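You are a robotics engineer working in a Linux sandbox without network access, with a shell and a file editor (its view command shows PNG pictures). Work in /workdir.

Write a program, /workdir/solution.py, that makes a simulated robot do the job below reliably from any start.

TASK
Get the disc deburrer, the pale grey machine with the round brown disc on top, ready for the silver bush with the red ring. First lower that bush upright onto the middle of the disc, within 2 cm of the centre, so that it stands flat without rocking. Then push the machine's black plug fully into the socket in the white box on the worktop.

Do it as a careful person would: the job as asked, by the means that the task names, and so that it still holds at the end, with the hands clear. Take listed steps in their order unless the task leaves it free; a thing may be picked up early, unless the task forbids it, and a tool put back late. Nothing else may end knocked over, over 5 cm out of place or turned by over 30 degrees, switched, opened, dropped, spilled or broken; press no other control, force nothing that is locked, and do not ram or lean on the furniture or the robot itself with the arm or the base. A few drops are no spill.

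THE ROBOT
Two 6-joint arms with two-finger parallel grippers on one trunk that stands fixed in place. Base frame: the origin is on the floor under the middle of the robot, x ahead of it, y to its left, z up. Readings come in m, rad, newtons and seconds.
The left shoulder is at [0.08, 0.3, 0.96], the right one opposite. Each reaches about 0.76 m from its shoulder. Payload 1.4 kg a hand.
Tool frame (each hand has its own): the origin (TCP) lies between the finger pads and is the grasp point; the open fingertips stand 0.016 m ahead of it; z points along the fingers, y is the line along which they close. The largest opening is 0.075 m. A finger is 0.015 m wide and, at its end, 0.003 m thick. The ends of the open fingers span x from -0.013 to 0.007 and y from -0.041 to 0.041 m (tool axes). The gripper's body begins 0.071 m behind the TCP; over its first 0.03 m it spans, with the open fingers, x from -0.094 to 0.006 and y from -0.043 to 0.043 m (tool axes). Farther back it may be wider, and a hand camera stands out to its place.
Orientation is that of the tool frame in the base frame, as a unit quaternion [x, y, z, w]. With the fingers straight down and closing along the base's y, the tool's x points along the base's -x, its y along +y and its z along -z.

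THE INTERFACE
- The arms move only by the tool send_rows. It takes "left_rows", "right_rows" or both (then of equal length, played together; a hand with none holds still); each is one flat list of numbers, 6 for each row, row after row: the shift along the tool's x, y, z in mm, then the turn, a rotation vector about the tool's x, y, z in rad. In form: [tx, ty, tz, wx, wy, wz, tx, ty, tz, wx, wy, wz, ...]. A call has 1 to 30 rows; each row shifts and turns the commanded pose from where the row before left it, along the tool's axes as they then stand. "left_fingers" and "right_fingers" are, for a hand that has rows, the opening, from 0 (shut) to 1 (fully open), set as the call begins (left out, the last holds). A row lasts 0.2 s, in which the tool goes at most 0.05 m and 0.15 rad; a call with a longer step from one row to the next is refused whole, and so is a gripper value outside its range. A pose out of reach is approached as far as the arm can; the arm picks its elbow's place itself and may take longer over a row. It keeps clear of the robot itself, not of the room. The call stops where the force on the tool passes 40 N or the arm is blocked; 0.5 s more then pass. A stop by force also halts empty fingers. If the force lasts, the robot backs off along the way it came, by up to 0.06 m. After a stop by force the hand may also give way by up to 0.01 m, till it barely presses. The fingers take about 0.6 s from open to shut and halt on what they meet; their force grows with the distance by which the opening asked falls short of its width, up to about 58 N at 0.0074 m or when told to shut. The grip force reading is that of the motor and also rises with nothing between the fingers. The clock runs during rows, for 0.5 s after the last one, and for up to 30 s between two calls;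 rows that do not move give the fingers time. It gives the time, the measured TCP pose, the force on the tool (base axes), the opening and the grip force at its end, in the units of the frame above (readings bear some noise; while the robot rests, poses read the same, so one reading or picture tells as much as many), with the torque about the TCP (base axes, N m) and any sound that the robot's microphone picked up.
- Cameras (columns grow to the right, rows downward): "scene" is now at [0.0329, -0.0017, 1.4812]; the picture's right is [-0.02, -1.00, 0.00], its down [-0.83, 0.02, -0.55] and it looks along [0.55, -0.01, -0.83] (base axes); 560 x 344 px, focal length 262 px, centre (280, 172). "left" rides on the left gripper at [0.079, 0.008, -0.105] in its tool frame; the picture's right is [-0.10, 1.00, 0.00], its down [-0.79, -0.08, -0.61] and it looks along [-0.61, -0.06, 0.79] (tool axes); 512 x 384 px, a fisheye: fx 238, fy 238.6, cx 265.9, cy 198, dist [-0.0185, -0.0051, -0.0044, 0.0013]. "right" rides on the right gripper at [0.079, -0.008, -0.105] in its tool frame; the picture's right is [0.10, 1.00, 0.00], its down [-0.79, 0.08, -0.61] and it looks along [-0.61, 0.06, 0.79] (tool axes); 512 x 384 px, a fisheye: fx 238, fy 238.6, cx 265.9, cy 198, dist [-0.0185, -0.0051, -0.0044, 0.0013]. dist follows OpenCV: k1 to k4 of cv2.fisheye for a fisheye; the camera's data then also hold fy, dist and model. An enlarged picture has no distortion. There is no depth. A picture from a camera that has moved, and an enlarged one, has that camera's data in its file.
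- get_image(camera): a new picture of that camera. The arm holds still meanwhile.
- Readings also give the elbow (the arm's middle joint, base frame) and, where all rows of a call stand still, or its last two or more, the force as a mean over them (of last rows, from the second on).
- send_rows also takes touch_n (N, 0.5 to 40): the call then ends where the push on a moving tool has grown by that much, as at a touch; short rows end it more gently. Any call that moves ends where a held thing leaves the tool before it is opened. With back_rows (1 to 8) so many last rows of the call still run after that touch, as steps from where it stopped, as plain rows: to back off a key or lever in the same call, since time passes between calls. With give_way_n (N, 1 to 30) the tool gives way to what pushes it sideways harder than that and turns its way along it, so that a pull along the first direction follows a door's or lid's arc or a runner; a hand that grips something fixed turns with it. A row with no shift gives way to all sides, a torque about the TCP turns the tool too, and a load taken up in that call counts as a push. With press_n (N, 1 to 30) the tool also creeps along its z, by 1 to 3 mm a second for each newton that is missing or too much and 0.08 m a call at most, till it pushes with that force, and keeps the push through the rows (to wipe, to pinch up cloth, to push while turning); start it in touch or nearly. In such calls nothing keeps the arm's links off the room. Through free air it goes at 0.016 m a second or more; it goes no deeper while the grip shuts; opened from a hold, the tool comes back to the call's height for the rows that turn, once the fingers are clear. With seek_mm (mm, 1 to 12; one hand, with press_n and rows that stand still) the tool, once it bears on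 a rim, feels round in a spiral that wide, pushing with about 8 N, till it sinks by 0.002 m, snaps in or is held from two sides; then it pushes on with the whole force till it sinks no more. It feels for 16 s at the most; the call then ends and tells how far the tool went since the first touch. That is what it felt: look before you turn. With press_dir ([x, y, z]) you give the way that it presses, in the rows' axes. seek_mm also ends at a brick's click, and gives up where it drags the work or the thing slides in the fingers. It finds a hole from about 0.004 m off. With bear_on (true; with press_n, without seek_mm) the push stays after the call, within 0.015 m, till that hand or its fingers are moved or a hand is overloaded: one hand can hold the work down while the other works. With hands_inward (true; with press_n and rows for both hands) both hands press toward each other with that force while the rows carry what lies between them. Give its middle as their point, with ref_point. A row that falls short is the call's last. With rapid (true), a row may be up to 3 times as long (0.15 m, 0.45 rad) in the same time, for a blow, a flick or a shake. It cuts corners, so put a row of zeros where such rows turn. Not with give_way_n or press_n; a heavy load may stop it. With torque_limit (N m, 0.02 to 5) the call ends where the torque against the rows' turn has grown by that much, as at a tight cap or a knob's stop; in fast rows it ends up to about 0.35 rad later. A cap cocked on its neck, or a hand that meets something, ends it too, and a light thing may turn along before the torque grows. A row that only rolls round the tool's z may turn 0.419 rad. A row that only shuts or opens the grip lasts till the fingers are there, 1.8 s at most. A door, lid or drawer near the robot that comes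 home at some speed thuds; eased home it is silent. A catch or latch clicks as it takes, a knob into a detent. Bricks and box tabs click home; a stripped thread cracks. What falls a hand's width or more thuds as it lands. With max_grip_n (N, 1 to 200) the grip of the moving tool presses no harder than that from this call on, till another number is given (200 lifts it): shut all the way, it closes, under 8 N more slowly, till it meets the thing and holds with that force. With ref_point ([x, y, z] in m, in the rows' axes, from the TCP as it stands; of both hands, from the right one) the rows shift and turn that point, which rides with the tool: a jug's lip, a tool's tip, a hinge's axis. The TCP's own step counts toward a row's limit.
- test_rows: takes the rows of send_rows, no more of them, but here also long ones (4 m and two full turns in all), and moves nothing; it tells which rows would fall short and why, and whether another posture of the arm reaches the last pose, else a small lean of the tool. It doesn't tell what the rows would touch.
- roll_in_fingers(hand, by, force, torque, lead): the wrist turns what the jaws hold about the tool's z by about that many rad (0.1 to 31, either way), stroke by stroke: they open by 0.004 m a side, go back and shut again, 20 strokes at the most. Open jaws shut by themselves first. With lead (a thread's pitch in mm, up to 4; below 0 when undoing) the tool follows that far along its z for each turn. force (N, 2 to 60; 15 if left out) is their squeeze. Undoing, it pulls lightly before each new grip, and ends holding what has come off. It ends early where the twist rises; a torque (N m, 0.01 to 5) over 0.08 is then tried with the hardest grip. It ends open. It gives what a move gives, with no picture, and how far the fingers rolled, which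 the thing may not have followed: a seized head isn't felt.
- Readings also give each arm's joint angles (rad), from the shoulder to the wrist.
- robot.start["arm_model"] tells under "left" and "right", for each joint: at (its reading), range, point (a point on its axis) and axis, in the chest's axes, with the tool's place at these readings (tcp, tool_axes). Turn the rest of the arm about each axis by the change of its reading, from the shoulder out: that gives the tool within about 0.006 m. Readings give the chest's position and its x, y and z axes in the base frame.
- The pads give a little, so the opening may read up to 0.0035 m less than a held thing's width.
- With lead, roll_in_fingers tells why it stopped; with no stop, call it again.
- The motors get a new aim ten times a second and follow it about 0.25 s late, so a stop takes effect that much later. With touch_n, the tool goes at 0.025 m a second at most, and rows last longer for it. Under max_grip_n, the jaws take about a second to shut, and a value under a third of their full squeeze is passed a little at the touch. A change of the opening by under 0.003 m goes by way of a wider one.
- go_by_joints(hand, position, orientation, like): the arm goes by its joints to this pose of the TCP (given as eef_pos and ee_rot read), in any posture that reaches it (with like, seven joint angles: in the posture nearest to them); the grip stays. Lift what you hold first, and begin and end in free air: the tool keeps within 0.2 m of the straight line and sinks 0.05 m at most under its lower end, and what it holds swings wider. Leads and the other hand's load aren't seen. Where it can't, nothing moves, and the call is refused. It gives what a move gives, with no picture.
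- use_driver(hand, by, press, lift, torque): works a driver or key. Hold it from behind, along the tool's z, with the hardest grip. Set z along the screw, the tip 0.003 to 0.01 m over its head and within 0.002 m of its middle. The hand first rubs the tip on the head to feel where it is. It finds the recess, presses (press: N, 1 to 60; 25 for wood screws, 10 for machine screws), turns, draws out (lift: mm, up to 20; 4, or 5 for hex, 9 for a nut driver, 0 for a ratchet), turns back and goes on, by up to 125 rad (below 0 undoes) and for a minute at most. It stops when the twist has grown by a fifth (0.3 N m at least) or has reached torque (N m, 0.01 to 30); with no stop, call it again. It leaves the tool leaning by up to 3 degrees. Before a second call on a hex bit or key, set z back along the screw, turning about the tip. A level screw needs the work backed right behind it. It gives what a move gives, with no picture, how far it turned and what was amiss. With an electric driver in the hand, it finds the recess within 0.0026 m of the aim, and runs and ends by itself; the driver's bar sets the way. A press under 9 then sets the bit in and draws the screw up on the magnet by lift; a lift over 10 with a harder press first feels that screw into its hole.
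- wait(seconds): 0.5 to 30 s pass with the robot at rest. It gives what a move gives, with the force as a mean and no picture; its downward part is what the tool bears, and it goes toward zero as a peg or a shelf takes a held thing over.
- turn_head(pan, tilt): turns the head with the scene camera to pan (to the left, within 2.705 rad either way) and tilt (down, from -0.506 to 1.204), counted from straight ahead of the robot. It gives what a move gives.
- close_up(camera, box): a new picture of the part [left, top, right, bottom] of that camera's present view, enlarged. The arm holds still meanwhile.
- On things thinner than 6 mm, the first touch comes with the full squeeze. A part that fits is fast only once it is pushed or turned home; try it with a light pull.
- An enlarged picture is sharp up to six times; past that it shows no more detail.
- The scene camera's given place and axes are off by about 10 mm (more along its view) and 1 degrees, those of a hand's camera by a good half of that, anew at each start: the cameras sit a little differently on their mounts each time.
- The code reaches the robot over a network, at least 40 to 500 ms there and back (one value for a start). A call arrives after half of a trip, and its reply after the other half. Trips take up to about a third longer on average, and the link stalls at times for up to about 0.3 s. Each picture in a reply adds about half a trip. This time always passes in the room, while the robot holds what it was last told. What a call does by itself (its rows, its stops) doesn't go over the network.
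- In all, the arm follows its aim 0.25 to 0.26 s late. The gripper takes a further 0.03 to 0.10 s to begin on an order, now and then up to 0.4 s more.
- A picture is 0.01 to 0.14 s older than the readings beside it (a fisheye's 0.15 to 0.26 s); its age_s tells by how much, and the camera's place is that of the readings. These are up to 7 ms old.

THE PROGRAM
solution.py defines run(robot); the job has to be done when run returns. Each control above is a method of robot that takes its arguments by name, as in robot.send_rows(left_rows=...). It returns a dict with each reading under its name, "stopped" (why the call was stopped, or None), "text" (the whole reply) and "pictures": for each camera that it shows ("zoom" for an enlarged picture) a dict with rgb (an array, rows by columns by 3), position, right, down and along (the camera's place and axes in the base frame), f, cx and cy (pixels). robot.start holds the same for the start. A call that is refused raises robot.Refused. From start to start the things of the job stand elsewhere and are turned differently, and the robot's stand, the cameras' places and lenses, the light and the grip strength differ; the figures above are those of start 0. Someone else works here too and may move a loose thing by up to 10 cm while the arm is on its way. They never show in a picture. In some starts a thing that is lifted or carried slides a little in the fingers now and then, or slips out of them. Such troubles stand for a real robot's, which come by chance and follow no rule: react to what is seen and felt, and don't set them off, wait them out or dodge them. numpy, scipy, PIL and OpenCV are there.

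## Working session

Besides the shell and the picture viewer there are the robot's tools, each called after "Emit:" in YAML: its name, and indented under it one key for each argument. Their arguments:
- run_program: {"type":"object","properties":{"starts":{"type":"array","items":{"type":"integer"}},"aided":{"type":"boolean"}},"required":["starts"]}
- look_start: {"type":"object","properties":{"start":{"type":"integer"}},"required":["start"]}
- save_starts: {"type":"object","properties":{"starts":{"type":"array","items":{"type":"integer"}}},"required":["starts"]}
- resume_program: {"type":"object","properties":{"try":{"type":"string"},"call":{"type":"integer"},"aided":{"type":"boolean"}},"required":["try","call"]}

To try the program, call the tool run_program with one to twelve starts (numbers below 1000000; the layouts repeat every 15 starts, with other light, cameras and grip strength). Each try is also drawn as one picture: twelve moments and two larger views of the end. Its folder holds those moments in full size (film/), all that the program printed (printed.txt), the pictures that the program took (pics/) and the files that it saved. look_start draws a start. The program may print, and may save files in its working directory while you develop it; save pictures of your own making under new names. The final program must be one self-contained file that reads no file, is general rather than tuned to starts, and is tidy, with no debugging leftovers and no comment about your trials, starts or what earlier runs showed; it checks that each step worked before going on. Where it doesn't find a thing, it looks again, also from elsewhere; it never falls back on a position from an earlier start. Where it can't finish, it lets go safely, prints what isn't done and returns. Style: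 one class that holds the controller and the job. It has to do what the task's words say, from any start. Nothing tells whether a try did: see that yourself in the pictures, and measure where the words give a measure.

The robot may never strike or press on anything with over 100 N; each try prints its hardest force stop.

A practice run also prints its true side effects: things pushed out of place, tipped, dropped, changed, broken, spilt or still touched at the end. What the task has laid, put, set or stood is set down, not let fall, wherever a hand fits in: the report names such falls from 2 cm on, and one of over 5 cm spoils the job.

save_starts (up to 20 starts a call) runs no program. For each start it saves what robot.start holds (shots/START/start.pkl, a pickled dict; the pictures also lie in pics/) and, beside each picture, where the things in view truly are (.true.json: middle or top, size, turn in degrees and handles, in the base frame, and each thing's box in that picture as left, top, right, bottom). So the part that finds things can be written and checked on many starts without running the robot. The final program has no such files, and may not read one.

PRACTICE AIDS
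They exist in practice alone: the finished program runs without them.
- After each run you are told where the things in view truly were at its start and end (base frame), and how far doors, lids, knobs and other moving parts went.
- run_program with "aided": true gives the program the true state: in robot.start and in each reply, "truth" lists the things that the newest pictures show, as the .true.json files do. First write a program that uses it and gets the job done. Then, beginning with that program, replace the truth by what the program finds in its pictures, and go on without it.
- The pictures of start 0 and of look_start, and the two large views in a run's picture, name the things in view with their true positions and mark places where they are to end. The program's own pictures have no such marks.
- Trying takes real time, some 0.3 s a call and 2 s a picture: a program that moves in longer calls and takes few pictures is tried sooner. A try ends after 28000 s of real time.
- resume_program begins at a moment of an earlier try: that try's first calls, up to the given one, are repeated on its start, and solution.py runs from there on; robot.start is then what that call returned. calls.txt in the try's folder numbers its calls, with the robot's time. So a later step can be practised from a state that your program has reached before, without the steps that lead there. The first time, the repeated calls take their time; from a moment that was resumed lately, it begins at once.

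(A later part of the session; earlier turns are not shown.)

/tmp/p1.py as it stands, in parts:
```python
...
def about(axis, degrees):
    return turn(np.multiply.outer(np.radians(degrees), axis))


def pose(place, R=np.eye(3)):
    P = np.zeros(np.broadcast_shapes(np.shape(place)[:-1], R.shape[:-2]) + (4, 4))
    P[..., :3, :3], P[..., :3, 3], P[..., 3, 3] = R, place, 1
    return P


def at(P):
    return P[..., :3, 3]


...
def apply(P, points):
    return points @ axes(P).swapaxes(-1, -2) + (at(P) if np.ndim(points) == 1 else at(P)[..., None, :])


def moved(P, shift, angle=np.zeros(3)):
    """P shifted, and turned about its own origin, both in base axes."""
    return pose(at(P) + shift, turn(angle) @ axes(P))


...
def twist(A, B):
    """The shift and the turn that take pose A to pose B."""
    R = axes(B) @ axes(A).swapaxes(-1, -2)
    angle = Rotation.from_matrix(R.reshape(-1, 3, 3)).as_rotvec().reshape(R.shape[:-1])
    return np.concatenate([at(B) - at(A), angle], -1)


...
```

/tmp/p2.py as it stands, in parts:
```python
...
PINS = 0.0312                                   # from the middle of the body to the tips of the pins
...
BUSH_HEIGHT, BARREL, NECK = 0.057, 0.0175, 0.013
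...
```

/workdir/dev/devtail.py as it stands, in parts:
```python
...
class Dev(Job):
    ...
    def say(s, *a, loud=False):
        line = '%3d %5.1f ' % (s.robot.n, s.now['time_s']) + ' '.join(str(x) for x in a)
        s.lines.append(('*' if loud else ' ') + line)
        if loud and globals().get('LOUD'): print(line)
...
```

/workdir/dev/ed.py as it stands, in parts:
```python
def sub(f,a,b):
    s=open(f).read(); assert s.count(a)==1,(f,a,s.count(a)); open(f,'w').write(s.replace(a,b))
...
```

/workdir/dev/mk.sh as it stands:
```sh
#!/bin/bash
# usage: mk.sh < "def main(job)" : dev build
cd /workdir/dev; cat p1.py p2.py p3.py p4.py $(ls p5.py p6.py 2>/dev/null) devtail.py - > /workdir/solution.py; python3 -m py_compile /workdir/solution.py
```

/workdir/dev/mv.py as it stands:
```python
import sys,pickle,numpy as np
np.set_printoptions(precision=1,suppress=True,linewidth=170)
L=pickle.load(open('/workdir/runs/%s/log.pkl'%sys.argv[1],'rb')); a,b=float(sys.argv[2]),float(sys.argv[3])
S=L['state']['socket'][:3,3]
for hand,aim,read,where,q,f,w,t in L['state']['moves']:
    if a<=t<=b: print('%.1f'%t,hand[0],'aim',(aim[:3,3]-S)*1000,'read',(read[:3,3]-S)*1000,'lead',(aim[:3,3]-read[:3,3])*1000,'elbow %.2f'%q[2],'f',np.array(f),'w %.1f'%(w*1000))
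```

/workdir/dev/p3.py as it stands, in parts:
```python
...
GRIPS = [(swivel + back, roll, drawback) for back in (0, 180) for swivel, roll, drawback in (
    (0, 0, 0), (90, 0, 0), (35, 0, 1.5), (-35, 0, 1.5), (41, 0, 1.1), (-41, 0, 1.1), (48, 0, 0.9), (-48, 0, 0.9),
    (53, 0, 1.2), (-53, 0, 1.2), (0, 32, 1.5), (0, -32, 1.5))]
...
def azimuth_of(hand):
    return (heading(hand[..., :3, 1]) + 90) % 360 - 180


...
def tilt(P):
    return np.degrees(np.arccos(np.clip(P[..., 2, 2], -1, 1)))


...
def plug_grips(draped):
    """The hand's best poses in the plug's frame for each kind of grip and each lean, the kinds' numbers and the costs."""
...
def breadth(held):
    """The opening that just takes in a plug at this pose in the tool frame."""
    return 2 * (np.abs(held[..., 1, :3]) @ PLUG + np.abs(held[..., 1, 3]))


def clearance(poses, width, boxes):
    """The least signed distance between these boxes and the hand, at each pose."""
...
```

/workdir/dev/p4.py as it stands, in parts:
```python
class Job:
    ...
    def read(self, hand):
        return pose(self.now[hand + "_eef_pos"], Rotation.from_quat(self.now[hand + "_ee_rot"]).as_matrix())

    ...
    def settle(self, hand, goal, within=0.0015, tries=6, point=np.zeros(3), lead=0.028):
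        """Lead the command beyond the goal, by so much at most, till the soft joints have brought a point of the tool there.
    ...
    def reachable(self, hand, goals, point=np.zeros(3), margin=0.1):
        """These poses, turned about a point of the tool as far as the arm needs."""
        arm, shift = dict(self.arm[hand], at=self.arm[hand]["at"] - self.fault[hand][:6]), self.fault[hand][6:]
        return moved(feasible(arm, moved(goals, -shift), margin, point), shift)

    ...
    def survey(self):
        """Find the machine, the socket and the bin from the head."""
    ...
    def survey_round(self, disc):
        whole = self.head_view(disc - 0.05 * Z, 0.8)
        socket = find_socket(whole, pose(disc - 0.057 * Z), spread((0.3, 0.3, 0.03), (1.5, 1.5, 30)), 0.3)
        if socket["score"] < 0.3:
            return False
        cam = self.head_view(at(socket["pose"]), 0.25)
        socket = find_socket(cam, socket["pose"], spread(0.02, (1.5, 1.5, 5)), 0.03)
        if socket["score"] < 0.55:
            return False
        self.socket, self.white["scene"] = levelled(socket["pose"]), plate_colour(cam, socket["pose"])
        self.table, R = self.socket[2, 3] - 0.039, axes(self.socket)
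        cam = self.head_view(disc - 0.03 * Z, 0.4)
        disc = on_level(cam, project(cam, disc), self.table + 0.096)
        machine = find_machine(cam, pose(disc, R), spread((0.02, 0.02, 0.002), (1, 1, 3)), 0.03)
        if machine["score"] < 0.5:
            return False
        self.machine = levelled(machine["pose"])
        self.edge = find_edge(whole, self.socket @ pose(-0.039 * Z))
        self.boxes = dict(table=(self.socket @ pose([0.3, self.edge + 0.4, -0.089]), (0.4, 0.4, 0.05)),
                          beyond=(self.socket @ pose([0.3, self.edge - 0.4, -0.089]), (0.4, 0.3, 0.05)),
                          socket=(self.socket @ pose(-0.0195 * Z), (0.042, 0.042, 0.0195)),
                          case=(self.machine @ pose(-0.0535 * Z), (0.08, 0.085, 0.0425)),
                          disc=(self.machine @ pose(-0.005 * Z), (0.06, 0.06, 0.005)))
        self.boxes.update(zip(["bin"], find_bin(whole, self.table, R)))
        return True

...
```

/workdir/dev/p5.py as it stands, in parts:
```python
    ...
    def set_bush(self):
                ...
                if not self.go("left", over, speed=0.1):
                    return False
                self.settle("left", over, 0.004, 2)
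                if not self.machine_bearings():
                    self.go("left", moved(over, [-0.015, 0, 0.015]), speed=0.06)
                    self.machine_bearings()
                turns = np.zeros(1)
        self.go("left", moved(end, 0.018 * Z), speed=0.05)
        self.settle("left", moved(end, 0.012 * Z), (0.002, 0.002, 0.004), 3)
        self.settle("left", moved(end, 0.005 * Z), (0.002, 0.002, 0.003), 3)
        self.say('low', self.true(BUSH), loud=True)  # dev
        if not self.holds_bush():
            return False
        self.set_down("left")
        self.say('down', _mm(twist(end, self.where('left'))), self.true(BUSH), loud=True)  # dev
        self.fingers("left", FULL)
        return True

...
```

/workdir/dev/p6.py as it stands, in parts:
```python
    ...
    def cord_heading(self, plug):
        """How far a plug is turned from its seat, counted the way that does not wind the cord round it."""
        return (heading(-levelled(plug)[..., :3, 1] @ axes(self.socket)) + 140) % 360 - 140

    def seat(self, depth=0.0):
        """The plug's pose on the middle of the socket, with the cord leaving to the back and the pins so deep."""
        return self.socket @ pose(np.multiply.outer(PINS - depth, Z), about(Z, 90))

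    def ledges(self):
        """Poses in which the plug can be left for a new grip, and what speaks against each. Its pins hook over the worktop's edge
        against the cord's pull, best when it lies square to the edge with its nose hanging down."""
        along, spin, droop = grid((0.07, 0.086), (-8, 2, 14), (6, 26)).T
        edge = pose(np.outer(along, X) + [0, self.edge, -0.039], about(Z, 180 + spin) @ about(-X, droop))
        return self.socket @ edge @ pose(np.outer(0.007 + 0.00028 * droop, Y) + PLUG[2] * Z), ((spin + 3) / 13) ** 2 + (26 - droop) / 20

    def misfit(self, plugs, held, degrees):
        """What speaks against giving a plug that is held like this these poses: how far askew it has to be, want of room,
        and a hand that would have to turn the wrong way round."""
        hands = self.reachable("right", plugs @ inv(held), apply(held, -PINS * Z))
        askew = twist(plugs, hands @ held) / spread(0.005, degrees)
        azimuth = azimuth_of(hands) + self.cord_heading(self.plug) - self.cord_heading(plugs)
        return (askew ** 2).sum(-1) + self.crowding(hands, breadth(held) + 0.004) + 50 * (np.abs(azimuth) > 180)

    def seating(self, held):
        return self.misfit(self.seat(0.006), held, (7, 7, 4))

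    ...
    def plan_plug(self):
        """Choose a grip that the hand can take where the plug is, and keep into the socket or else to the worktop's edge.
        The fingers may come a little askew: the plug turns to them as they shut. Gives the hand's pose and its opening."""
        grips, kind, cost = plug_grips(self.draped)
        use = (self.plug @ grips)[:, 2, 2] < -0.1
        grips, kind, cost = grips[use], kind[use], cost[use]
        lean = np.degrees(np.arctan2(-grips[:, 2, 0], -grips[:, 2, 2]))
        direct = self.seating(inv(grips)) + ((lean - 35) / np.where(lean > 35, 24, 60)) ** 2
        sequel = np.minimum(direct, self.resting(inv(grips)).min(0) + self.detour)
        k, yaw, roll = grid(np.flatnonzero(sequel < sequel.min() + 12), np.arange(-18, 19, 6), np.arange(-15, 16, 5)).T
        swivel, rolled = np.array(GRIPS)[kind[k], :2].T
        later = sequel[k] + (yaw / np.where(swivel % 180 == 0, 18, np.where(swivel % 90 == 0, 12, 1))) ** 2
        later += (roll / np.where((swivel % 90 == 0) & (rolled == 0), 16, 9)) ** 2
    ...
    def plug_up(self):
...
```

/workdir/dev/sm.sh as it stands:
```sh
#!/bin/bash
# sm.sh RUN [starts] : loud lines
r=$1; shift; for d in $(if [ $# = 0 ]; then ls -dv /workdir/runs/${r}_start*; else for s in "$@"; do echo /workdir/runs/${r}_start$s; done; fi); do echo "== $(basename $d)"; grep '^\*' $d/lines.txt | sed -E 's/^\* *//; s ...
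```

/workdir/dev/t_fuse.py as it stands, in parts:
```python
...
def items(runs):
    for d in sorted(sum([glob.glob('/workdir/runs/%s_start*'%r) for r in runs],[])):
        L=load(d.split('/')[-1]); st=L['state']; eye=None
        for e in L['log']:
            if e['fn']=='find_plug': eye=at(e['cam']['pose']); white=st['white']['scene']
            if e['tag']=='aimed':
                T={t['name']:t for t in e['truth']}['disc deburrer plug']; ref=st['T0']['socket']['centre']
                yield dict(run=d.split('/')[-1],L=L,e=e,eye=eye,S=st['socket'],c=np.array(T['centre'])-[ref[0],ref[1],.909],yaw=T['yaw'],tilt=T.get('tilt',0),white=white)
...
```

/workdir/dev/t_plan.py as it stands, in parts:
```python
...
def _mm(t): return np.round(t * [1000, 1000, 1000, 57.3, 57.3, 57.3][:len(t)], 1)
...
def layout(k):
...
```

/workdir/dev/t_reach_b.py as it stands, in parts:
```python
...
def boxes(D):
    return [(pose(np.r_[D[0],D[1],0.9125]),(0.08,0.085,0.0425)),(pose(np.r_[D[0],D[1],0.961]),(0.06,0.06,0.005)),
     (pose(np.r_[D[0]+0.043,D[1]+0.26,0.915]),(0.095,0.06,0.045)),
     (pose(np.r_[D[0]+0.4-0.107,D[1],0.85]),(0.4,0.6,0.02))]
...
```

```bash
cd /workdir/dev; cat t_plan.py; cat t_kinds.py; cat ld.py; cat ed.py
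```

```text
exec(open('/workdir/dev/show.py').read().split("if __name__")[0])
exec(open('/workdir/dev/p4.py').read()+open('/workdir/dev/p5.py').read()+open('/workdir/dev/p6.py').read())
def _mm(t): return np.round(t * [1000, 1000, 1000, 57.3, 57.3, 57.3][:len(t)], 1)
Job.tell=lambda *a: None
Job.say=lambda s,*a,**k: print(s.name,*a,flush=True)
lay=[(75,30,-91),(73,-13,-99),(109,7,-55),(94,12,-65),(89,9,-1),(81,-19,141),(95,7,64),(72,-16,-78),(85,-5,137),(103,2,-117),(92,-35,24),(109,26,122),(114,11,6),(106,-4,-87),(87,-32,193)]
def layout(k):
    name=k; hang=k[-1]=='h'; k=int(k.rstrip('h'))
    d={1:'028_start5',5:'028_start5',13:'024_start13',8:'028_start8',10:'033_start10',14:'028_start8',9:'028_start9'}.get(k,'028_start11')
    job=Job.__new__(Job); job.__dict__.update(load(d)["state"]); job.now=job.last; x,y,e=lay[k]; job.name='%3s'%name
    job.plug=job.socket@pose([x/1000,y/1000,-0.0078],about(Z,90+e)); job.boxes['bush']=(job.machine@pose(0.029*Z),(0.018,0.018,0.029))
    job.draped={8:-1,14:-1,11:1}.get(k,0); job.edge=-0.0525; job.detour=2.5
    job.boxes.update(table=(job.socket @ pose([0.3, job.edge + 0.4, -0.089]), (0.4, 0.4, 0.05)),beyond=(job.socket @ pose([0.3, job.edge - 0.4, -0.089]), (0.4, 0.3, 0.05)))
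    if hang: job.plug=job.socket@pose([0.082,-0.061,-0.040],about(Z,180)@about(X,-25))@pose(0.0103*Z); job.draped=0; job.detour=10
    return job,e
def one(k):
    job,e=layout(k); t=time.time(); job.tried=[]; job.plan_plug(); return time.time()-t
if __name__=='__main__':
    from multiprocessing import Pool
    with Pool(2) as p: print('time %.1f'%max(p.map(one,sys.argv[1:] or [str(k) for k in range(15)]+['5h','11h','14h'],1)))
exec(open('/workdir/dev/t_plan.py').read().split("def one")[0])
_pg=plug_grips
def one(a):
    k,kinds=a
    global plug_grips
    def pg(d):
        g,kind,c=_pg(d); u=np.array([GRIPS[n][:2] in kinds for n in kind]); return g[u],kind[u],c[u]
    plug_grips=pg
    job,e=layout(k); job.tried=[]
    try: job.plan_plug()
    except Exception as ex: print(k,kinds,repr(ex)); return
    r=job.resting(job.plug_held[None])[:,0]; print('     ',k,kinds,'resting',np.round(r,1),flush=True)
if __name__=='__main__':
    from multiprocessing import Pool
    jobs=[(a.split(':')[0],[eval('(%s)'%(x if ',' in x else x+',0'))]) for a in sys.argv[1:] for x in a.split(':')[1].split('/')]
    with Pool(2) as p: p.map(one,jobs,1)
import sys,pickle,time,os
exec(''.join(open('/workdir/dev/p%d.py'%k).read() for k in range(1,7)))
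np.set_printoptions(precision=1,suppress=True,linewidth=170)
def _mm(t): return np.round(t * [1000, 1000, 1000, 57.3, 57.3, 57.3][:len(t)], 1)
def job_of(d,call=None):
    L=pickle.load(open('/workdir/runs/%s/log.pkl'%d,'rb'))
    job=Job.__new__(Job); job.__dict__.update(L['state']); job.now=dict(L['state']['last'])
    if call is not None: job.__dict__.update(L['state']['shots'][call])
    job.say=lambda *a,**k:print(*a); job.tell=lambda *a,**k:None; job.true=lambda *a:''
    return job,L
def cam_of(L,e):
    P=e['cam']['pose']
    cam=camera(dict(rgb=L['pics'][e['pic']],position=at(P),right=P[:3,0],down=P[:3,1],along=P[:3,2],f=e['cam']['f'],cx=e['cam']['centre'][0],cy=e['cam']['centre'][1]))
    cam['screens']=e['cam']['screens']; cam['doubt']=e['cam'].get('doubt',cam['doubt'])
    w=e.get('white',{}).get('scene' if P[2,3]>1.3 else 'right')
    if w is not None: cam['dull']=dullness(cam,w)
    return cam
def sub(f,a,b):
    s=open(f).read(); assert s.count(a)==1,(f,a,s.count(a)); open(f,'w').write(s.replace(a,b))
def between(f,a,b,new):
    s=open(f).read(); i=s.index(a); j=s.index(b,i) if b else len(s); open(f,'w').write(s[:i]+new+s[j:])
```

```bash
cd /workdir/dev; W=140 bash sm.sh 077 73 61 | grep -v "^[0-9]* \(in hand\|plan bush\)"
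```

```text
== 077_start73
13 bush from head [-76.9 150.3 -96.4] T [-79 148 29] yaw 152 tilt 0
29 bush width 33.8 T [-79 149 29] yaw 152 tilt 0
43 low T [1 -3 142] yaw 132 tilt 4
47 down [-2.4 1.4 -0.7 1.1 1.6 -0.1] T [-1 -1 125] yaw 132 tilt 2
53 bush from head [1.5 -1.8 0.1] T [0 -2 125] yaw 132 tilt 0
67 plan e -86 kind (90, 0) lean 40 yaw 0 roll 0 az 4 open 58 slant 0.4 cost 4.51 [-22.9 0 6.8]
74 plan e -87 kind (90, 0) lean 40 yaw 0 roll 0 az 3 open 58 slant 0.4 cost 4.18 [-23.4 0 4 ]
89 at [-0.7 -0.6 -1.2] T [106 -4 -18] yaw 3 tilt 1
92 width 0 for 39.4 T [106 -6 -18] yaw 3 tilt 18
93 open T [106 -6 -19] yaw 4 tilt 21
102 sunk -0 T [106 -6 -18] yaw 4 tilt 17
102 plan e -88 kind (90, 0) lean 40 yaw -0 roll -0 az 2 open 58 slant 0.5 cost 4.67 [-22.9 0 6.8]
109 plan e -86 kind (90, 0) lean 40 yaw -0 roll -0 az 3 open 58 slant 0.5 cost 4.09 [-22.9 0 6.8]
122 short [-1.2 -0.1 -8.7] T [106 -6 -18] yaw 4 tilt 17
125 open T [106 -6 -18] yaw 4 tilt 17
133 sunk -0 T [106 -6 -18] yaw 4 tilt 17
133 plan e -88 kind (90, 0) lean 45 yaw -6 roll 0 az -5 open 62 slant 0.3 cost 4.94 [-22.9 0 7.7]
140 plan e -87 kind (90, 0) lean 40 yaw -6 roll -5 az -4 open 64 slant 0.4 cost 4.68 [-22.9 0 6.8]
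152 at [-1.7 0.4 -4.6] T [106 -6 -18] yaw 4 tilt 17
155 width 40 for 39.4 T [105 -7 -19] yaw 3 tilt 23
160 seating 1.27 resting 42.69
185 aimed [-0.7 -0.4 6.7] T [-3 0 29] yaw 90 tilt 9
188 right False the force on the tool passed its limit at 40 N (the r []
189 right False the force on the tool passed its limit at 40 N (the re []
193 slid [13.4 -1.3 4.7] T [6 -1 25] yaw 90 tilt 11
199 pushed [7.2 -4.2 0.2] sunk -0 elbow 0.50 T [4 -4 22] yaw 89 tilt 9
205 slid [-1.8 -0.5 -5.2] T [-3 -1 17] yaw 90 tilt 8
207 right False the force on the tool passed its limit at 47 N (the re []
212 pushed [0.5 -1.2 -4.9] sunk 4.7 elbow 0.53 T [-2 -1 17] yaw 89 tilt 7
213 open T [-3 -1 17] yaw 89 tilt 11
227 sunk -0 T [13 -10 23] yaw 47 tilt 36
227 plan e -37 kind (0, 0) lean 30 yaw 0 roll 0 az -43 open 54 slant 0.5 cost 1.06 [-0 10.7 8.6]
235 plan e -37 kind (0, 0) lean 30 yaw -0 roll -0 az -43 open 54 slant 0.5 cost 0.68 [-0 10.7 8.6]
248 at [1.4 -0.5 -2.8] T [13 -10 23] yaw 47 tilt 36
251 width 35.3 for 35.4 T [12 -11 23] yaw 48 tilt 37
256 seating 0.07 resting 7.11
276 aimed [-0.1 -0 3.2] T [1 0 25] yaw 90 tilt 1
282 slid [-0.8 -0.2 -7 ] T [0 0 16] yaw 90 tilt 1
289 pushed [-1 -0.6 -12.2] sunk 12.7 elbow 1.07 T [0 0 9] yaw 90 tilt 1
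290 open T [-1 0 9] yaw 90 tilt 2
296 sunk 13.1 T [-1 0 9] yaw 90 tilt 2
304 tip [-0.9 -2.2 23.8] T [0 0 8] yaw 90 tilt 2
305 right False the arm was blocked ['heard: snap']
305 pressed [-14.4, -0.9, -1.8] [3.6 -0.2 19 ] T [0 0 3] yaw 90 tilt 0
307 open T [0 0 3] yaw 90 tilt 0
313 sunk 19 T [0 0 3] yaw 90 tilt 0
313 DONE T [0 0 3] yaw 90 tilt 0
== 077_start61
13 bush from head [-87.7 147.2 -96.7] T [-86 149 29] yaw 23 tilt 0
30 bush width 33.9 T [-86 148 29] yaw 23 tilt 0
44 low T [-9 -2 145] yaw 13 tilt 3
49 down [-5.9 3 -1.2 1.8 3 -0.6] T [-13 2 125] yaw 12 tilt 1
55 bush from head [-12.7 2.4 -0.2] T [-13 2 125] yaw 12 tilt 0
69 plan e -98 kind (90, 0) lean 45 yaw -0 roll 5 az -8 open 60 slant 0.1 cost 6.15 [-24.4 0 10.3]
76 plan e -98 kind (90, 0) lean 45 yaw -0 roll 5 az -8 open 60 slant 0.1 cost 5.83 [-24.4 0 10.3]
89 at [-0.5 -0.1 2.2] T [73 -13 -18] yaw -9 tilt 0
92 width 39.7 for 39.4 T [74 -8 -17] yaw -6 tilt 2
97 seating 1.70 resting 47.14
122 aimed [0.2 0.5 4.9] T [-3 -1 27] yaw 90 tilt 9
125 slid [-0.9 0.2 -6.4] T [-3 -1 17] yaw 89 tilt 8
131 pushed [0.4 -0.3 -4.9] sunk 4.8 elbow 0.51 T [-3 -1 17] yaw 90 tilt 8
132 open T [-1 -1 17] yaw 89 tilt 4
139 sunk 4.9 T [-1 -1 17] yaw 89 tilt 4
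150 tip [1.2 2.2 23.9] T [0 0 7] yaw 90 tilt 1
151 right False the arm was blocked ['heard: snap']
151 pressed [-13.9, -4.2, -1.4] [2.1 2.6 25.3] T [0 0 3] yaw 90 tilt 0
153 open T [0 0 3] yaw 90 tilt 0
159 sunk 19.9 T [0 0 3] yaw 90 tilt 0
159 DONE T [0 0 3] yaw 90 tilt 0
```

```bash
cd /workdir/dev; sed -n '1,/bush from head.*125/p' /workdir/runs/077_start61/lines.txt | cut -c1-170 | tail -22; python3 mv.py 077_start61 60 100 | cut -c1-150 | tail -18; grep -h "down \[" /workdir/runs/07[67]_start*/lines.txt | sed 's/.*down//' | cut -c1-110
```

```text
  18  25.9 bush shift [7.7 8.7 2. ] tilt 1.7 TRUE [-86. 149.  29.] yaw 23.0 tilt 0
  21  29.6 settle left 2.1 3 [ 1.8  0.2  1.1 -0.1 -0.1 -0. ] lead [-0.9  0.6 -4.3  0.5  0.6 -0.2]
  23  32.3 settle left 0.8 1 [-0.6 -0.  -0.6  0.1  0.2 -0.1] lead [ 1.  -0.3 -4.4  0.1  0.3  0.1]
  25  33.5 bush 0.81 1.00
  25  33.5 bush shift [ 0.9  1.  -0.1] tilt 0.7 TRUE [-86. 149.  29.] yaw 23.0 tilt 0
  25  33.5 settle left 1.9 0 [-1.5 -1.  -0.6  0.1  0.2 -0.1] lead [ 1.  -0.3 -4.3  0.1  0.3  0.1]
  27  36.3 settle left 1.0 2 [-1.  -0.1  0.2 -0.1 -0.1 -0. ] lead [-0.   1.2 -5.   0.2  0.3  0.1]
  29  38.6 settle left 1.3 2 [ 0.2 -0.1  1.3 -0.   0.  -0.1] lead [-1.3  2.2 -7.2  0.3  0.6  0.3]
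* 30  40.2 bush width 33.9 TRUE [-86. 148.  29.] yaw 23.0 tilt 0
  33  44.9 bush 0.83 0.84
* 33  44.9 in hand [-2.7  0.2 -0.9  1.1  4.8  0.1] 0.0339 TRUE [-79. 145. 153.] yaw 23.0 tilt 2
  35  53.7 settle left 10.0 1 [ 0.5 -0.  10.  -0.2 -0.4 -0. ] lead [ 1.7 -1.9  2.8 -0.4 -0.9 -0. ]
  37  55.4 bearings left False 0.62 0.73 [0. 0. 0. 0. 0. 0.]
  40  62.6 bearings left True 0.70 0.75 [  0.3 -10.1  -5.2  -0.    0.6  -0.1]
  41  62.6 bush 0.84 0.84
* 41  62.6 in hand [ 0.7 -0.7  0.3 -0.4 -0.5 -0.1] 0.0339 TRUE [-16. -13. 190.] yaw 13.0 tilt 6
  44  71.2 settle left 6.1 2 [-0.9  0.2  6.   0.1 -0.  -0.3] lead [ 4.3  1.   2.3 -0.3 -0.8  0.4]
  44  71.2 settle left 13.0 0 [-0.9  0.2 13.   0.1 -0.  -0.3] lead [ 4.3  1.   2.3 -0.3 -0.8  0.4]
* 44  71.2 low TRUE [ -9.  -2. 145.] yaw 13.0 tilt 3
* 49  78.2 down [-5.9  3.  -1.2  1.8  3.  -0.6] TRUE [-13.   2. 125.] yaw 12.0 tilt 1
  54  88.2 bearings left True 0.74 1.00 [-4.1  5.6  3.9  0.4 -0.5  0. ]
* 55  88.2 bush from head [-12.7   2.4  -0.2] TRUE [-13.   2. 125.] yaw 12.0 tilt 0
60.5 l aim [ 14.8 143.1 159.2] read [ 14.2 142.6 136.2] lead [ 0.6  0.5 23. ] elbow 0.75 f [ 5.4 -3.5  0.9] w 33.9
68.4 l aim [ 30.3 153.1 123.3] read [ 26.1 152.4 107.3] lead [ 4.2  0.7 16. ] elbow 0.91 f [ 4.2 -3.   2.3] w 33.9
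69.8 l aim [ 27.6 156.5 105.7] read [ 24.2 155.4 101.9] lead [3.3 1.2 3.8] elbow 0.91 f [-1.2  1.  -0.2] w 33.9
71.2 l aim [ 26.7 157.   92.1] read [ 22.4 156.   89.8] lead [4.3 1.  2.3] elbow 0.92 f [-2.   1.7 -0.1] w 33.9
72.7 l aim [ 24.4 158.1  83.5] read [ 19.6 157.8  76.6] lead [4.7 0.3 6.9] elbow 0.93 f [-1.7  1.5 -0.9] w 33.9
74.1 l aim [ 21.9 159.2  75. ] read [ 17.1 159.4  72.3] lead [ 4.8 -0.2  2.7] elbow 0.93 f [-2.   0.4 -0.6] w 33.9
75.5 l aim [ 19.4 160.4  66.7] read [ 17.5 159.9  70. ] lead [ 1.9  0.5 -3.3] elbow 0.94 f [ 3.3 -2.3  1.5] w 33.9
77.0 l aim [ 16.9 161.5  58.4] read [ 17.6 159.6  69.5] lead [ -0.7   2.  -11.1] elbow 0.92 f [-6.5  3.6 -1.2] w 33.9
78.2 l aim [ 17.6 159.6  69.5] read [ 17.4 158.8  70.5] lead [ 0.2  0.8 -1. ] elbow 0.92 f [ 7.8 -5.2  2.5] w 33.9
80.0 l aim [ 17.6 159.6  69.5] read [ 17.4 159.   69.9] lead [ 0.2  0.6 -0.4] elbow 0.92 f [ 3.9 -3.2  1.4] w 74.9
82.5 l aim [-33.6 167.8 114.6] read [-30.  167.1 109.5] lead [-3.7  0.7  5.1] elbow 1.14 f [ 5.7 -2.8  0.8] w 74.9
86.1 l aim [-155.8  373.6  163.6] read [-151.5  372.1  162.2] lead [-4.3  1.5  1.4] elbow 1.51 f [ 3.1 -0.4  0.7] w 74.9
92.1 l aim [-187.3  388.6  162.3] read [-184.1  388.9  161.3] lead [-3.2 -0.3  1. ] elbow 1.65 f [ 3.  -1.5  2.2] w 74.9
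94.1 l aim [-205.3  449.6  163.3] read [-203.   447.8  161.6] lead [-2.4  1.8  1.7] elbow 1.82 f [3.9 0.6 2.7] w 74.9
96.0 r aim [-245.6 -149.6   57.9] read [-244.8 -149.6   56.7] lead [-0.8  0.   1.2] elbow 1.73 f [ 3.5 -0.2  0.4] w 75.0
99.2 r aim [-158.7 -129.6  191. ] read [-158.9 -129.   188.7] lead [ 0.2 -0.6  2.3] elbow 2.02 f [ 1.6 -1.5  0.5] w 75.0
 [-2.2  2.2  0.8  0.8  1.1 -0. ] TRUE [ -2.   0. 125.] yaw 33.0 tilt 2
 [ 0.5 -0.1  6.6 -0.3 -0.4 -0. ] TRUE [ -6. -14. 126.] yaw 0.0 tilt 4
 [-3.1  0.8 -0.7  0.6  1.2 -0.2] TRUE [ -4.  -1. 125.] yaw 68.0 tilt 1
 [-3.1  1.2 -0.8  0.9  1.2 -0.1] TRUE [ -3.  -1. 125.] yaw 118.0 tilt 1
 [-2.4  1.8 -1.5  0.3  0.9 -0.3] TRUE [ -3.  -2. 125.] yaw 12.0 tilt 0
 [-2.3  1.3  0.7  0.8  1.1  0.2] TRUE [ -1.   1. 125.] yaw -83.0 tilt 0
 [-2.8  0.2 -0.4  0.7  1.4 -0. ] TRUE [ -2.  -1. 125.] yaw 33.0 tilt 3
 [-3.7  0.5 -0.5  0.5  0.8 -0. ] TRUE [ -2.   0. 125.] yaw 171.0 tilt 1
 [-2.5  0.1 -0.   0.5  1.  -0.4] TRUE [ -3.  -1. 125.] yaw 148.0 tilt 1
 [ 0.2 -0.1 -0.9  0.2  0.6 -0.3] TRUE [  0.  -2. 126.] yaw 5.0 tilt 3
 [-3.8  2.  -1.1  0.2  1.3  0. ] TRUE [ -3.  -1. 125.] yaw 123.0 tilt 1
 [ 0.5 -0.4  1.8 -0.4 -1.   0.1] TRUE [ -4.  -2. 126.] yaw 72.0 tilt 5
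 [-2.5  1.6 -0.1  0.6  1.2  0.1] TRUE [ -2.   1. 126.] yaw -30.0 tilt 3
 [-0.8  1.1 -0.9  0.3  0.5  0.1] TRUE [ -2.  -1. 125.] yaw -66.0 tilt 0
 [-2.2  0.7 -0.2  0.7  0.9 -0. ] TRUE [ -2.  -1. 125.] yaw 136.0 tilt 1
 [-5.9  3.  -1.2  1.8  3.  -0.6] TRUE [-13.   2. 125.] yaw 12.0 tilt 1
 [-3.9  2.1 -1.1  0.8  1.4 -0. ] TRUE [ -4.   0. 125.] yaw -72.0 tilt 1
 [-0.9  0.8  0.3  0.2  0.5 -0.4] TRUE [ -1.  -1. 125.] yaw 0.0 tilt 1
 [-2.4  1.4 -0.7  1.1  1.6 -0.1] TRUE [ -1.  -1. 125.] yaw 132.0 tilt 2
 [-3.3  0.1 -0.4  0.5  1.2 -0.4] TRUE [ -4.  -1. 125.] yaw 36.0 tilt 0
 [-3.5  0.8 -1.1  0.4  1.  -0.2] TRUE [ -3.   0. 125.] yaw -70.0 tilt 1
 [-1.9  2.3 -0.4  0.1  0.8 -0.5] TRUE [ -2.  -1. 125.] yaw 2.0 tilt 2
 [-4.8  2.6 -0.1  1.   1.6 -0.1] TRUE [ -5.   2. 125.] yaw -71.0 tilt 1
```

```bash
cd /workdir/dev; python3 - <<'E'
from ed import *
sub('p4.py',"beyond=(self.socket @ pose([0.3, self.edge - 0.4, -0.089]), (0.4, 0.3, 0.05)),","beyond=(self.socket @ pose([0.3, self.edge - 0.36, -0.089]), (0.4, 0.3, 0.05)),")
sub('t_plan.py',"job.edge - 0.4, -0.089]), (0.4, 0.3, 0.05)))","job.edge - 0.36, -0.089]), (0.4, 0.3, 0.05)))")
sub('t_plan.py',"hang=k[-1]=='h'; k=int(k.rstrip('h'))","hang=k[-1]=='h'; top=k[-1] in 'tuv'; k=int(k.rstrip('htuv'))")
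sub('t_plan.py',"    return job,e","""    if top:
        x,y,z,yaw,tl=dict(t=(78,-22,-23,176,45),u=(73,-22,-23,182,47),v=(81,-8,-21,175,59))[name[-1]]
        job.plug=job.socket@pose(np.array([x,y,z])/1000,about(Z,yaw)@about(X,-tl))@pose(0.0103*Z); job.draped=0; job.detour=5.5
    return job,e""")
sub('p6.py',"""        return self.misfit(self.seat(0.006), held, (7, 7, 4))""","""        \"\"\"A cord that is draped against the way that the plug has to turn would wind round a finger.\"\"\"
        return self.misfit(self.seat(0.006), held, (7, 7, 4)) + 10 * (self.draped * self.cord_heading(self.plug_stood) > 90)""")
sub('p6.py',"""        grips, kind, cost = plug_grips(self.draped)
""","""        (grips, kind, cost), self.plug_stood = plug_grips(self.draped), self.plug
""")
sub('p5.py',"""        self.settle("left", moved(end, 0.012 * Z), (0.002, 0.002, 0.004), 3)
        self.settle("left", moved(end, 0.005 * Z), (0.002, 0.002, 0.003), 3)""","""        for rise in (0.012, 0.005):
            self.settle("left", moved(end, rise * Z), (0.002, 0.002, 0.003), 4, lead=0.045)""")
E
OMP_NUM_THREADS=1 python3 t_plan.py 11 11t 11u 11v 5h 11h 14h 5 8 14
```

```text
11t plan e 86 kind (-48, 0) lean 25 yaw -0 roll 5 az 44 open 74 slant 0.5 gap 2.2 pads 1.3 seat 0.3 cost 2.75 [ 2.6  2.3 18.1]
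 11 plan e 122 kind (270, 0) lean 45 yaw 6 roll 0 az 37 open 59 slant 0.6 gap 8.0 pads 2.0 ledge 3.1 cost 5.76 [24.9 -0.   4.8]
11u plan e 92 kind (-48, 0) lean 20 yaw -0 roll 5 az 50 open 68 slant 0.5 gap 2.2 pads 1.2 seat 0.6 cost 3.05 [ 2.2  2.  16.1]
11v plan e 85 kind (-48, 0) lean 10 yaw -0 roll 5 az 49 open 65 slant 0.6 gap 0.2 pads 1.4 seat 2.0 cost 5.24 [ 0.2  0.2 17.6]
 5h plan e 90 kind (-41, 0) lean 35 yaw -0 roll 10 az 49 open 75 slant 0.3 gap 0.5 pads 1.8 seat 1.4 cost 5.75 [ 3.6  4.1 15.1]
11h plan e 90 kind (-48, 0) lean 30 yaw -0 roll -0 az 44 open 69 slant 0.3 gap 6.0 pads 1.0 seat 0.1 cost 1.59 [ 2.9  2.6 11.4]
  5 plan e 141 kind (221, 0) lean 50 yaw -0 roll 0 az 2 open 72 slant 0.0 gap 13.8 pads 1.3 ledge 3.1 cost 4.60 [ 2.3 -2.6 10.8]
14h plan e 90 kind (0, 0) lean 20 yaw -0 roll 5 az 88 open 56 slant 0.1 gap 11.6 pads 0.4 seat 0.1 cost 0.85 [-0.  12.1  8.9]
 14 plan e 193 kind (180, 0) lean 25 yaw 0 roll 0 az 14 open 54 slant 0.0 gap 23.4 pads 0.9 ledge 2.8 cost 3.99 [ 0.  14.4  9.6]
  8 plan e 137 kind (-48, 0) lean 35 yaw -0 roll 5 az 90 open 68 slant 0.1 gap 2.0 pads 1.1 seat 0.0 cost 2.41 [ 4.   3.6 15.1]
time 9.6
```

```bash
cd /workdir/dev; OMP_NUM_THREADS=1 python3 t_kinds.py 11:-53/-48/270/0/0,32/0,-32 ; cat > t_r.py <<'E'
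exec(open('/workdir/dev/t_plan.py').read().split("def one")[0])
_pg=plug_grips
def plug_grips(d):
    g,kind,c=_pg(d); u=np.array([GRIPS[n][:2]==(-53,0) for n in kind]); return g[u],kind[u],c[u]
job,e=layout('11'); job.tried=[]; job.plan_plug()
led,c=job.ledges(); held=job.plug_held
for P,cc in zip(led,c):
    h=job.reachable('right',P@inv(held),apply(held,-PINS*Z))
    print(_mm(at(P)-at(job.socket)),'e %.0f tilt %.0f'%(job.cord_heading(P),tilt(P)),'c %.1f'%cc,'askew',_mm(twist(P,h@held)),'lean %.0f az %.0f'%(180-tilt(h),azimuth_of(h)),{k:round(1000*float(clearance(h,breadth(held)+0.004,[b]))) for k,b in job.boxes.items() if k in('table','beyond','socket','case')})
E
OMP_NUM_THREADS=1 python3 t_r.py
```

```text
 11 plan e 122 kind (-48, 0) lean 50 yaw 0 roll 10 az 73 open 75 slant 0.3 gap 10.0 pads 3.1 ledge 3.9 cost 8.67 [ 3.1  2.8 16.4]
      11 [(-48, 0)] resting [   4.6 1931.5    2.5 1931.5    3.3 1933.1    1.9 1931.5    1.4 1931.5    3.  1933.1]
 11 plan e 122 kind (-53, 0) lean 50 yaw -0 roll 5 az 68 open 74 slant 0.4 gap 11.4 pads 1.6 ledge 4.0 cost 6.74 [ 5.   3.7 12.4]
      11 [(-53, 0)] resting [   5.  1776.2    2.3 2105.3    3.4 2106.8    3.1 1776.2    1.6 2105.3    3.2 2106.8]
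 11 plan e 122 kind (270, 0) lean 45 yaw 6 roll 0 az 37 open 59 slant 0.6 gap 8.0 pads 2.0 ledge 3.1 cost 5.76 [24.9 -0.   4.8]
      11 [(270, 0)] resting [19.3  4.4 28.1  0.8  6.4  2.7  5.4  1.1  3.6  0.8  5.5  2.7]
 11 plan e 122 kind (0, 0) lean -0 yaw -6 roll 15 az 115 open 60 slant 0.6 gap 1.2 pads 8.8 ledge 3.7 cost 38.21 [-0. 23. 16.]
      11 [(0, 0)] resting [4.3 1.2 4.4 2.6 6.2 6.8 5.9 2.2 6.  3.9 7.9 8.8]
 11 plan e 122 kind (0, 32) lean 70 yaw -18 roll 15 az 103 open 70 slant 0.3 gap -12.3 pads 17.4 seat 12.4 cost 339.53 [-3.9 26.4  6.3]
      11 [(0, 32)] resting [17202.6 21466.4  4378.6  6526.3   429.5  2275.9 11234.1 21351.6 20893.2 22219.3  1109.2 11685.4]
 11 plan e 122 kind (0, -32) lean 25 yaw 0 roll 5 az 121 open 56 slant 0.8 gap 4.6 pads 5.6 ledge 3.8 cost 10.97 [ 4.  28.4  6.3]
      11 [(0, -32)] resting [  1.3 599.3   1.3 599.3   3.2 600.9   1.3 599.3   1.3 599.3   3.2 600.9]
 11 plan e 122 kind (-53, 0) lean 50 yaw -0 roll 5 az 68 open 74 slant 0.4 gap 11.4 pads 1.6 ledge 4.0 cost 6.74 [ 5.   3.7 12.4]
[ 67.4 -63.7 -28. ] e 82 tilt 6 c 1.1 askew [ 0.  0.  0. -0. -0.  0.] lean 54 az 28 {'table': 10, 'socket': -3, 'case': 90, 'beyond': 3}
[ 66.  -71.8 -34.5] e 82 tilt 26 c 0.1 askew [ 0. -0.  0. -0. -0.  0.] lean 68 az 31 {'table': 12, 'socket': 6, 'case': 105, 'beyond': -37}
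[ 69.1 -63.8 -28. ] e 92 tilt 6 c 1.1 askew [ 0.  0.  0. -0. -0. -0.] lean 54 az 38 {'table': 10, 'socket': -1, 'case': 93, 'beyond': 3}
[ 69.2 -72.  -34.5] e 92 tilt 26 c 0.1 askew [ 0.  0.  0. -0. -0. -0.] lean 68 az 41 {'table': 12, 'socket': 10, 'case': 108, 'beyond': -38}
[ 71.1 -63.5 -28. ] e 104 tilt 6 c 2.7 askew [ 0.  0.  0.  0. -0. -0.] lean 54 az 50 {'table': 10, 'socket': 2, 'case': 98, 'beyond': 3}
[ 73.  -71.5 -34.5] e 104 tilt 26 c 1.7 askew [ 0.  0.  0. -0. -0. -0.] lean 68 az 53 {'table': 12, 'socket': 12, 'case': 110, 'beyond': -38}
[ 83.4 -64.  -28. ] e 82 tilt 6 c 1.1 askew [ 0.  0.  0.  0. -0.  0.] lean 54 az 28 {'table': 10, 'socket': -2, 'case': 90, 'beyond': 3}
[ 82.  -72.1 -34.5] e 82 tilt 26 c 0.1 askew [ 0. -0.  0. -0. -0. -0.] lean 68 az 31 {'table': 12, 'socket': 12, 'case': 105, 'beyond': -37}
[ 85.1 -64.1 -28. ] e 92 tilt 6 c 1.1 askew [ 0.  0.  0.  0. -0.  0.] lean 54 az 38 {'table': 10, 'socket': 5, 'case': 93, 'beyond': 3}
[ 85.2 -72.3 -34.5] e 92 tilt 26 c 0.1 askew [ 0.  0. -0. -0. -0. -0.] lean 68 az 41 {'table': 12, 'socket': 18, 'case': 108, 'beyond': -38}
[ 87.1 -63.9 -28. ] e 104 tilt 6 c 2.7 askew [ 0.  0.  0. -0. -0.  0.] lean 54 az 50 {'table': 10, 'socket': 11, 'case': 98, 'beyond': 3}
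[ 88.9 -71.9 -34.5] e 104 tilt 26 c 1.7 askew [ 0. -0.  0.  0. -0.  0.] lean 68 az 53 {'table': 12, 'socket': 24, 'case': 110, 'beyond': -38}
```

```bash
cd /workdir/dev; cat exp_p.py; cat > exp_q.py <<'E'
CAP = 700
def main(job):
    if int(job.wide['position'][0] * 1e4) % 2:
        for k, g in enumerate(GRIPS):
            if g[0] % 180 == 90: GRIPS[k] = (g[0], g[1], 2.0)
        job.say('variant B', loud=True)
    job.survey()
    job.boxes["bush"] = (job.machine @ pose(BUSH_HEIGHT / 2 * Z), np.array([BARREL, BARREL, BUSH_HEIGHT / 2]) + 0.015)
    job.plug_up()
E
bash mk.sh < exp_q.py
```

```text
def main(job):
    job.survey()
    job.boxes["bush"] = (job.machine @ pose(BUSH_HEIGHT / 2 * Z), np.array([BARREL, BARREL, BUSH_HEIGHT / 2]) + 0.015)
    job.plug_up()
    job.park("right")
```

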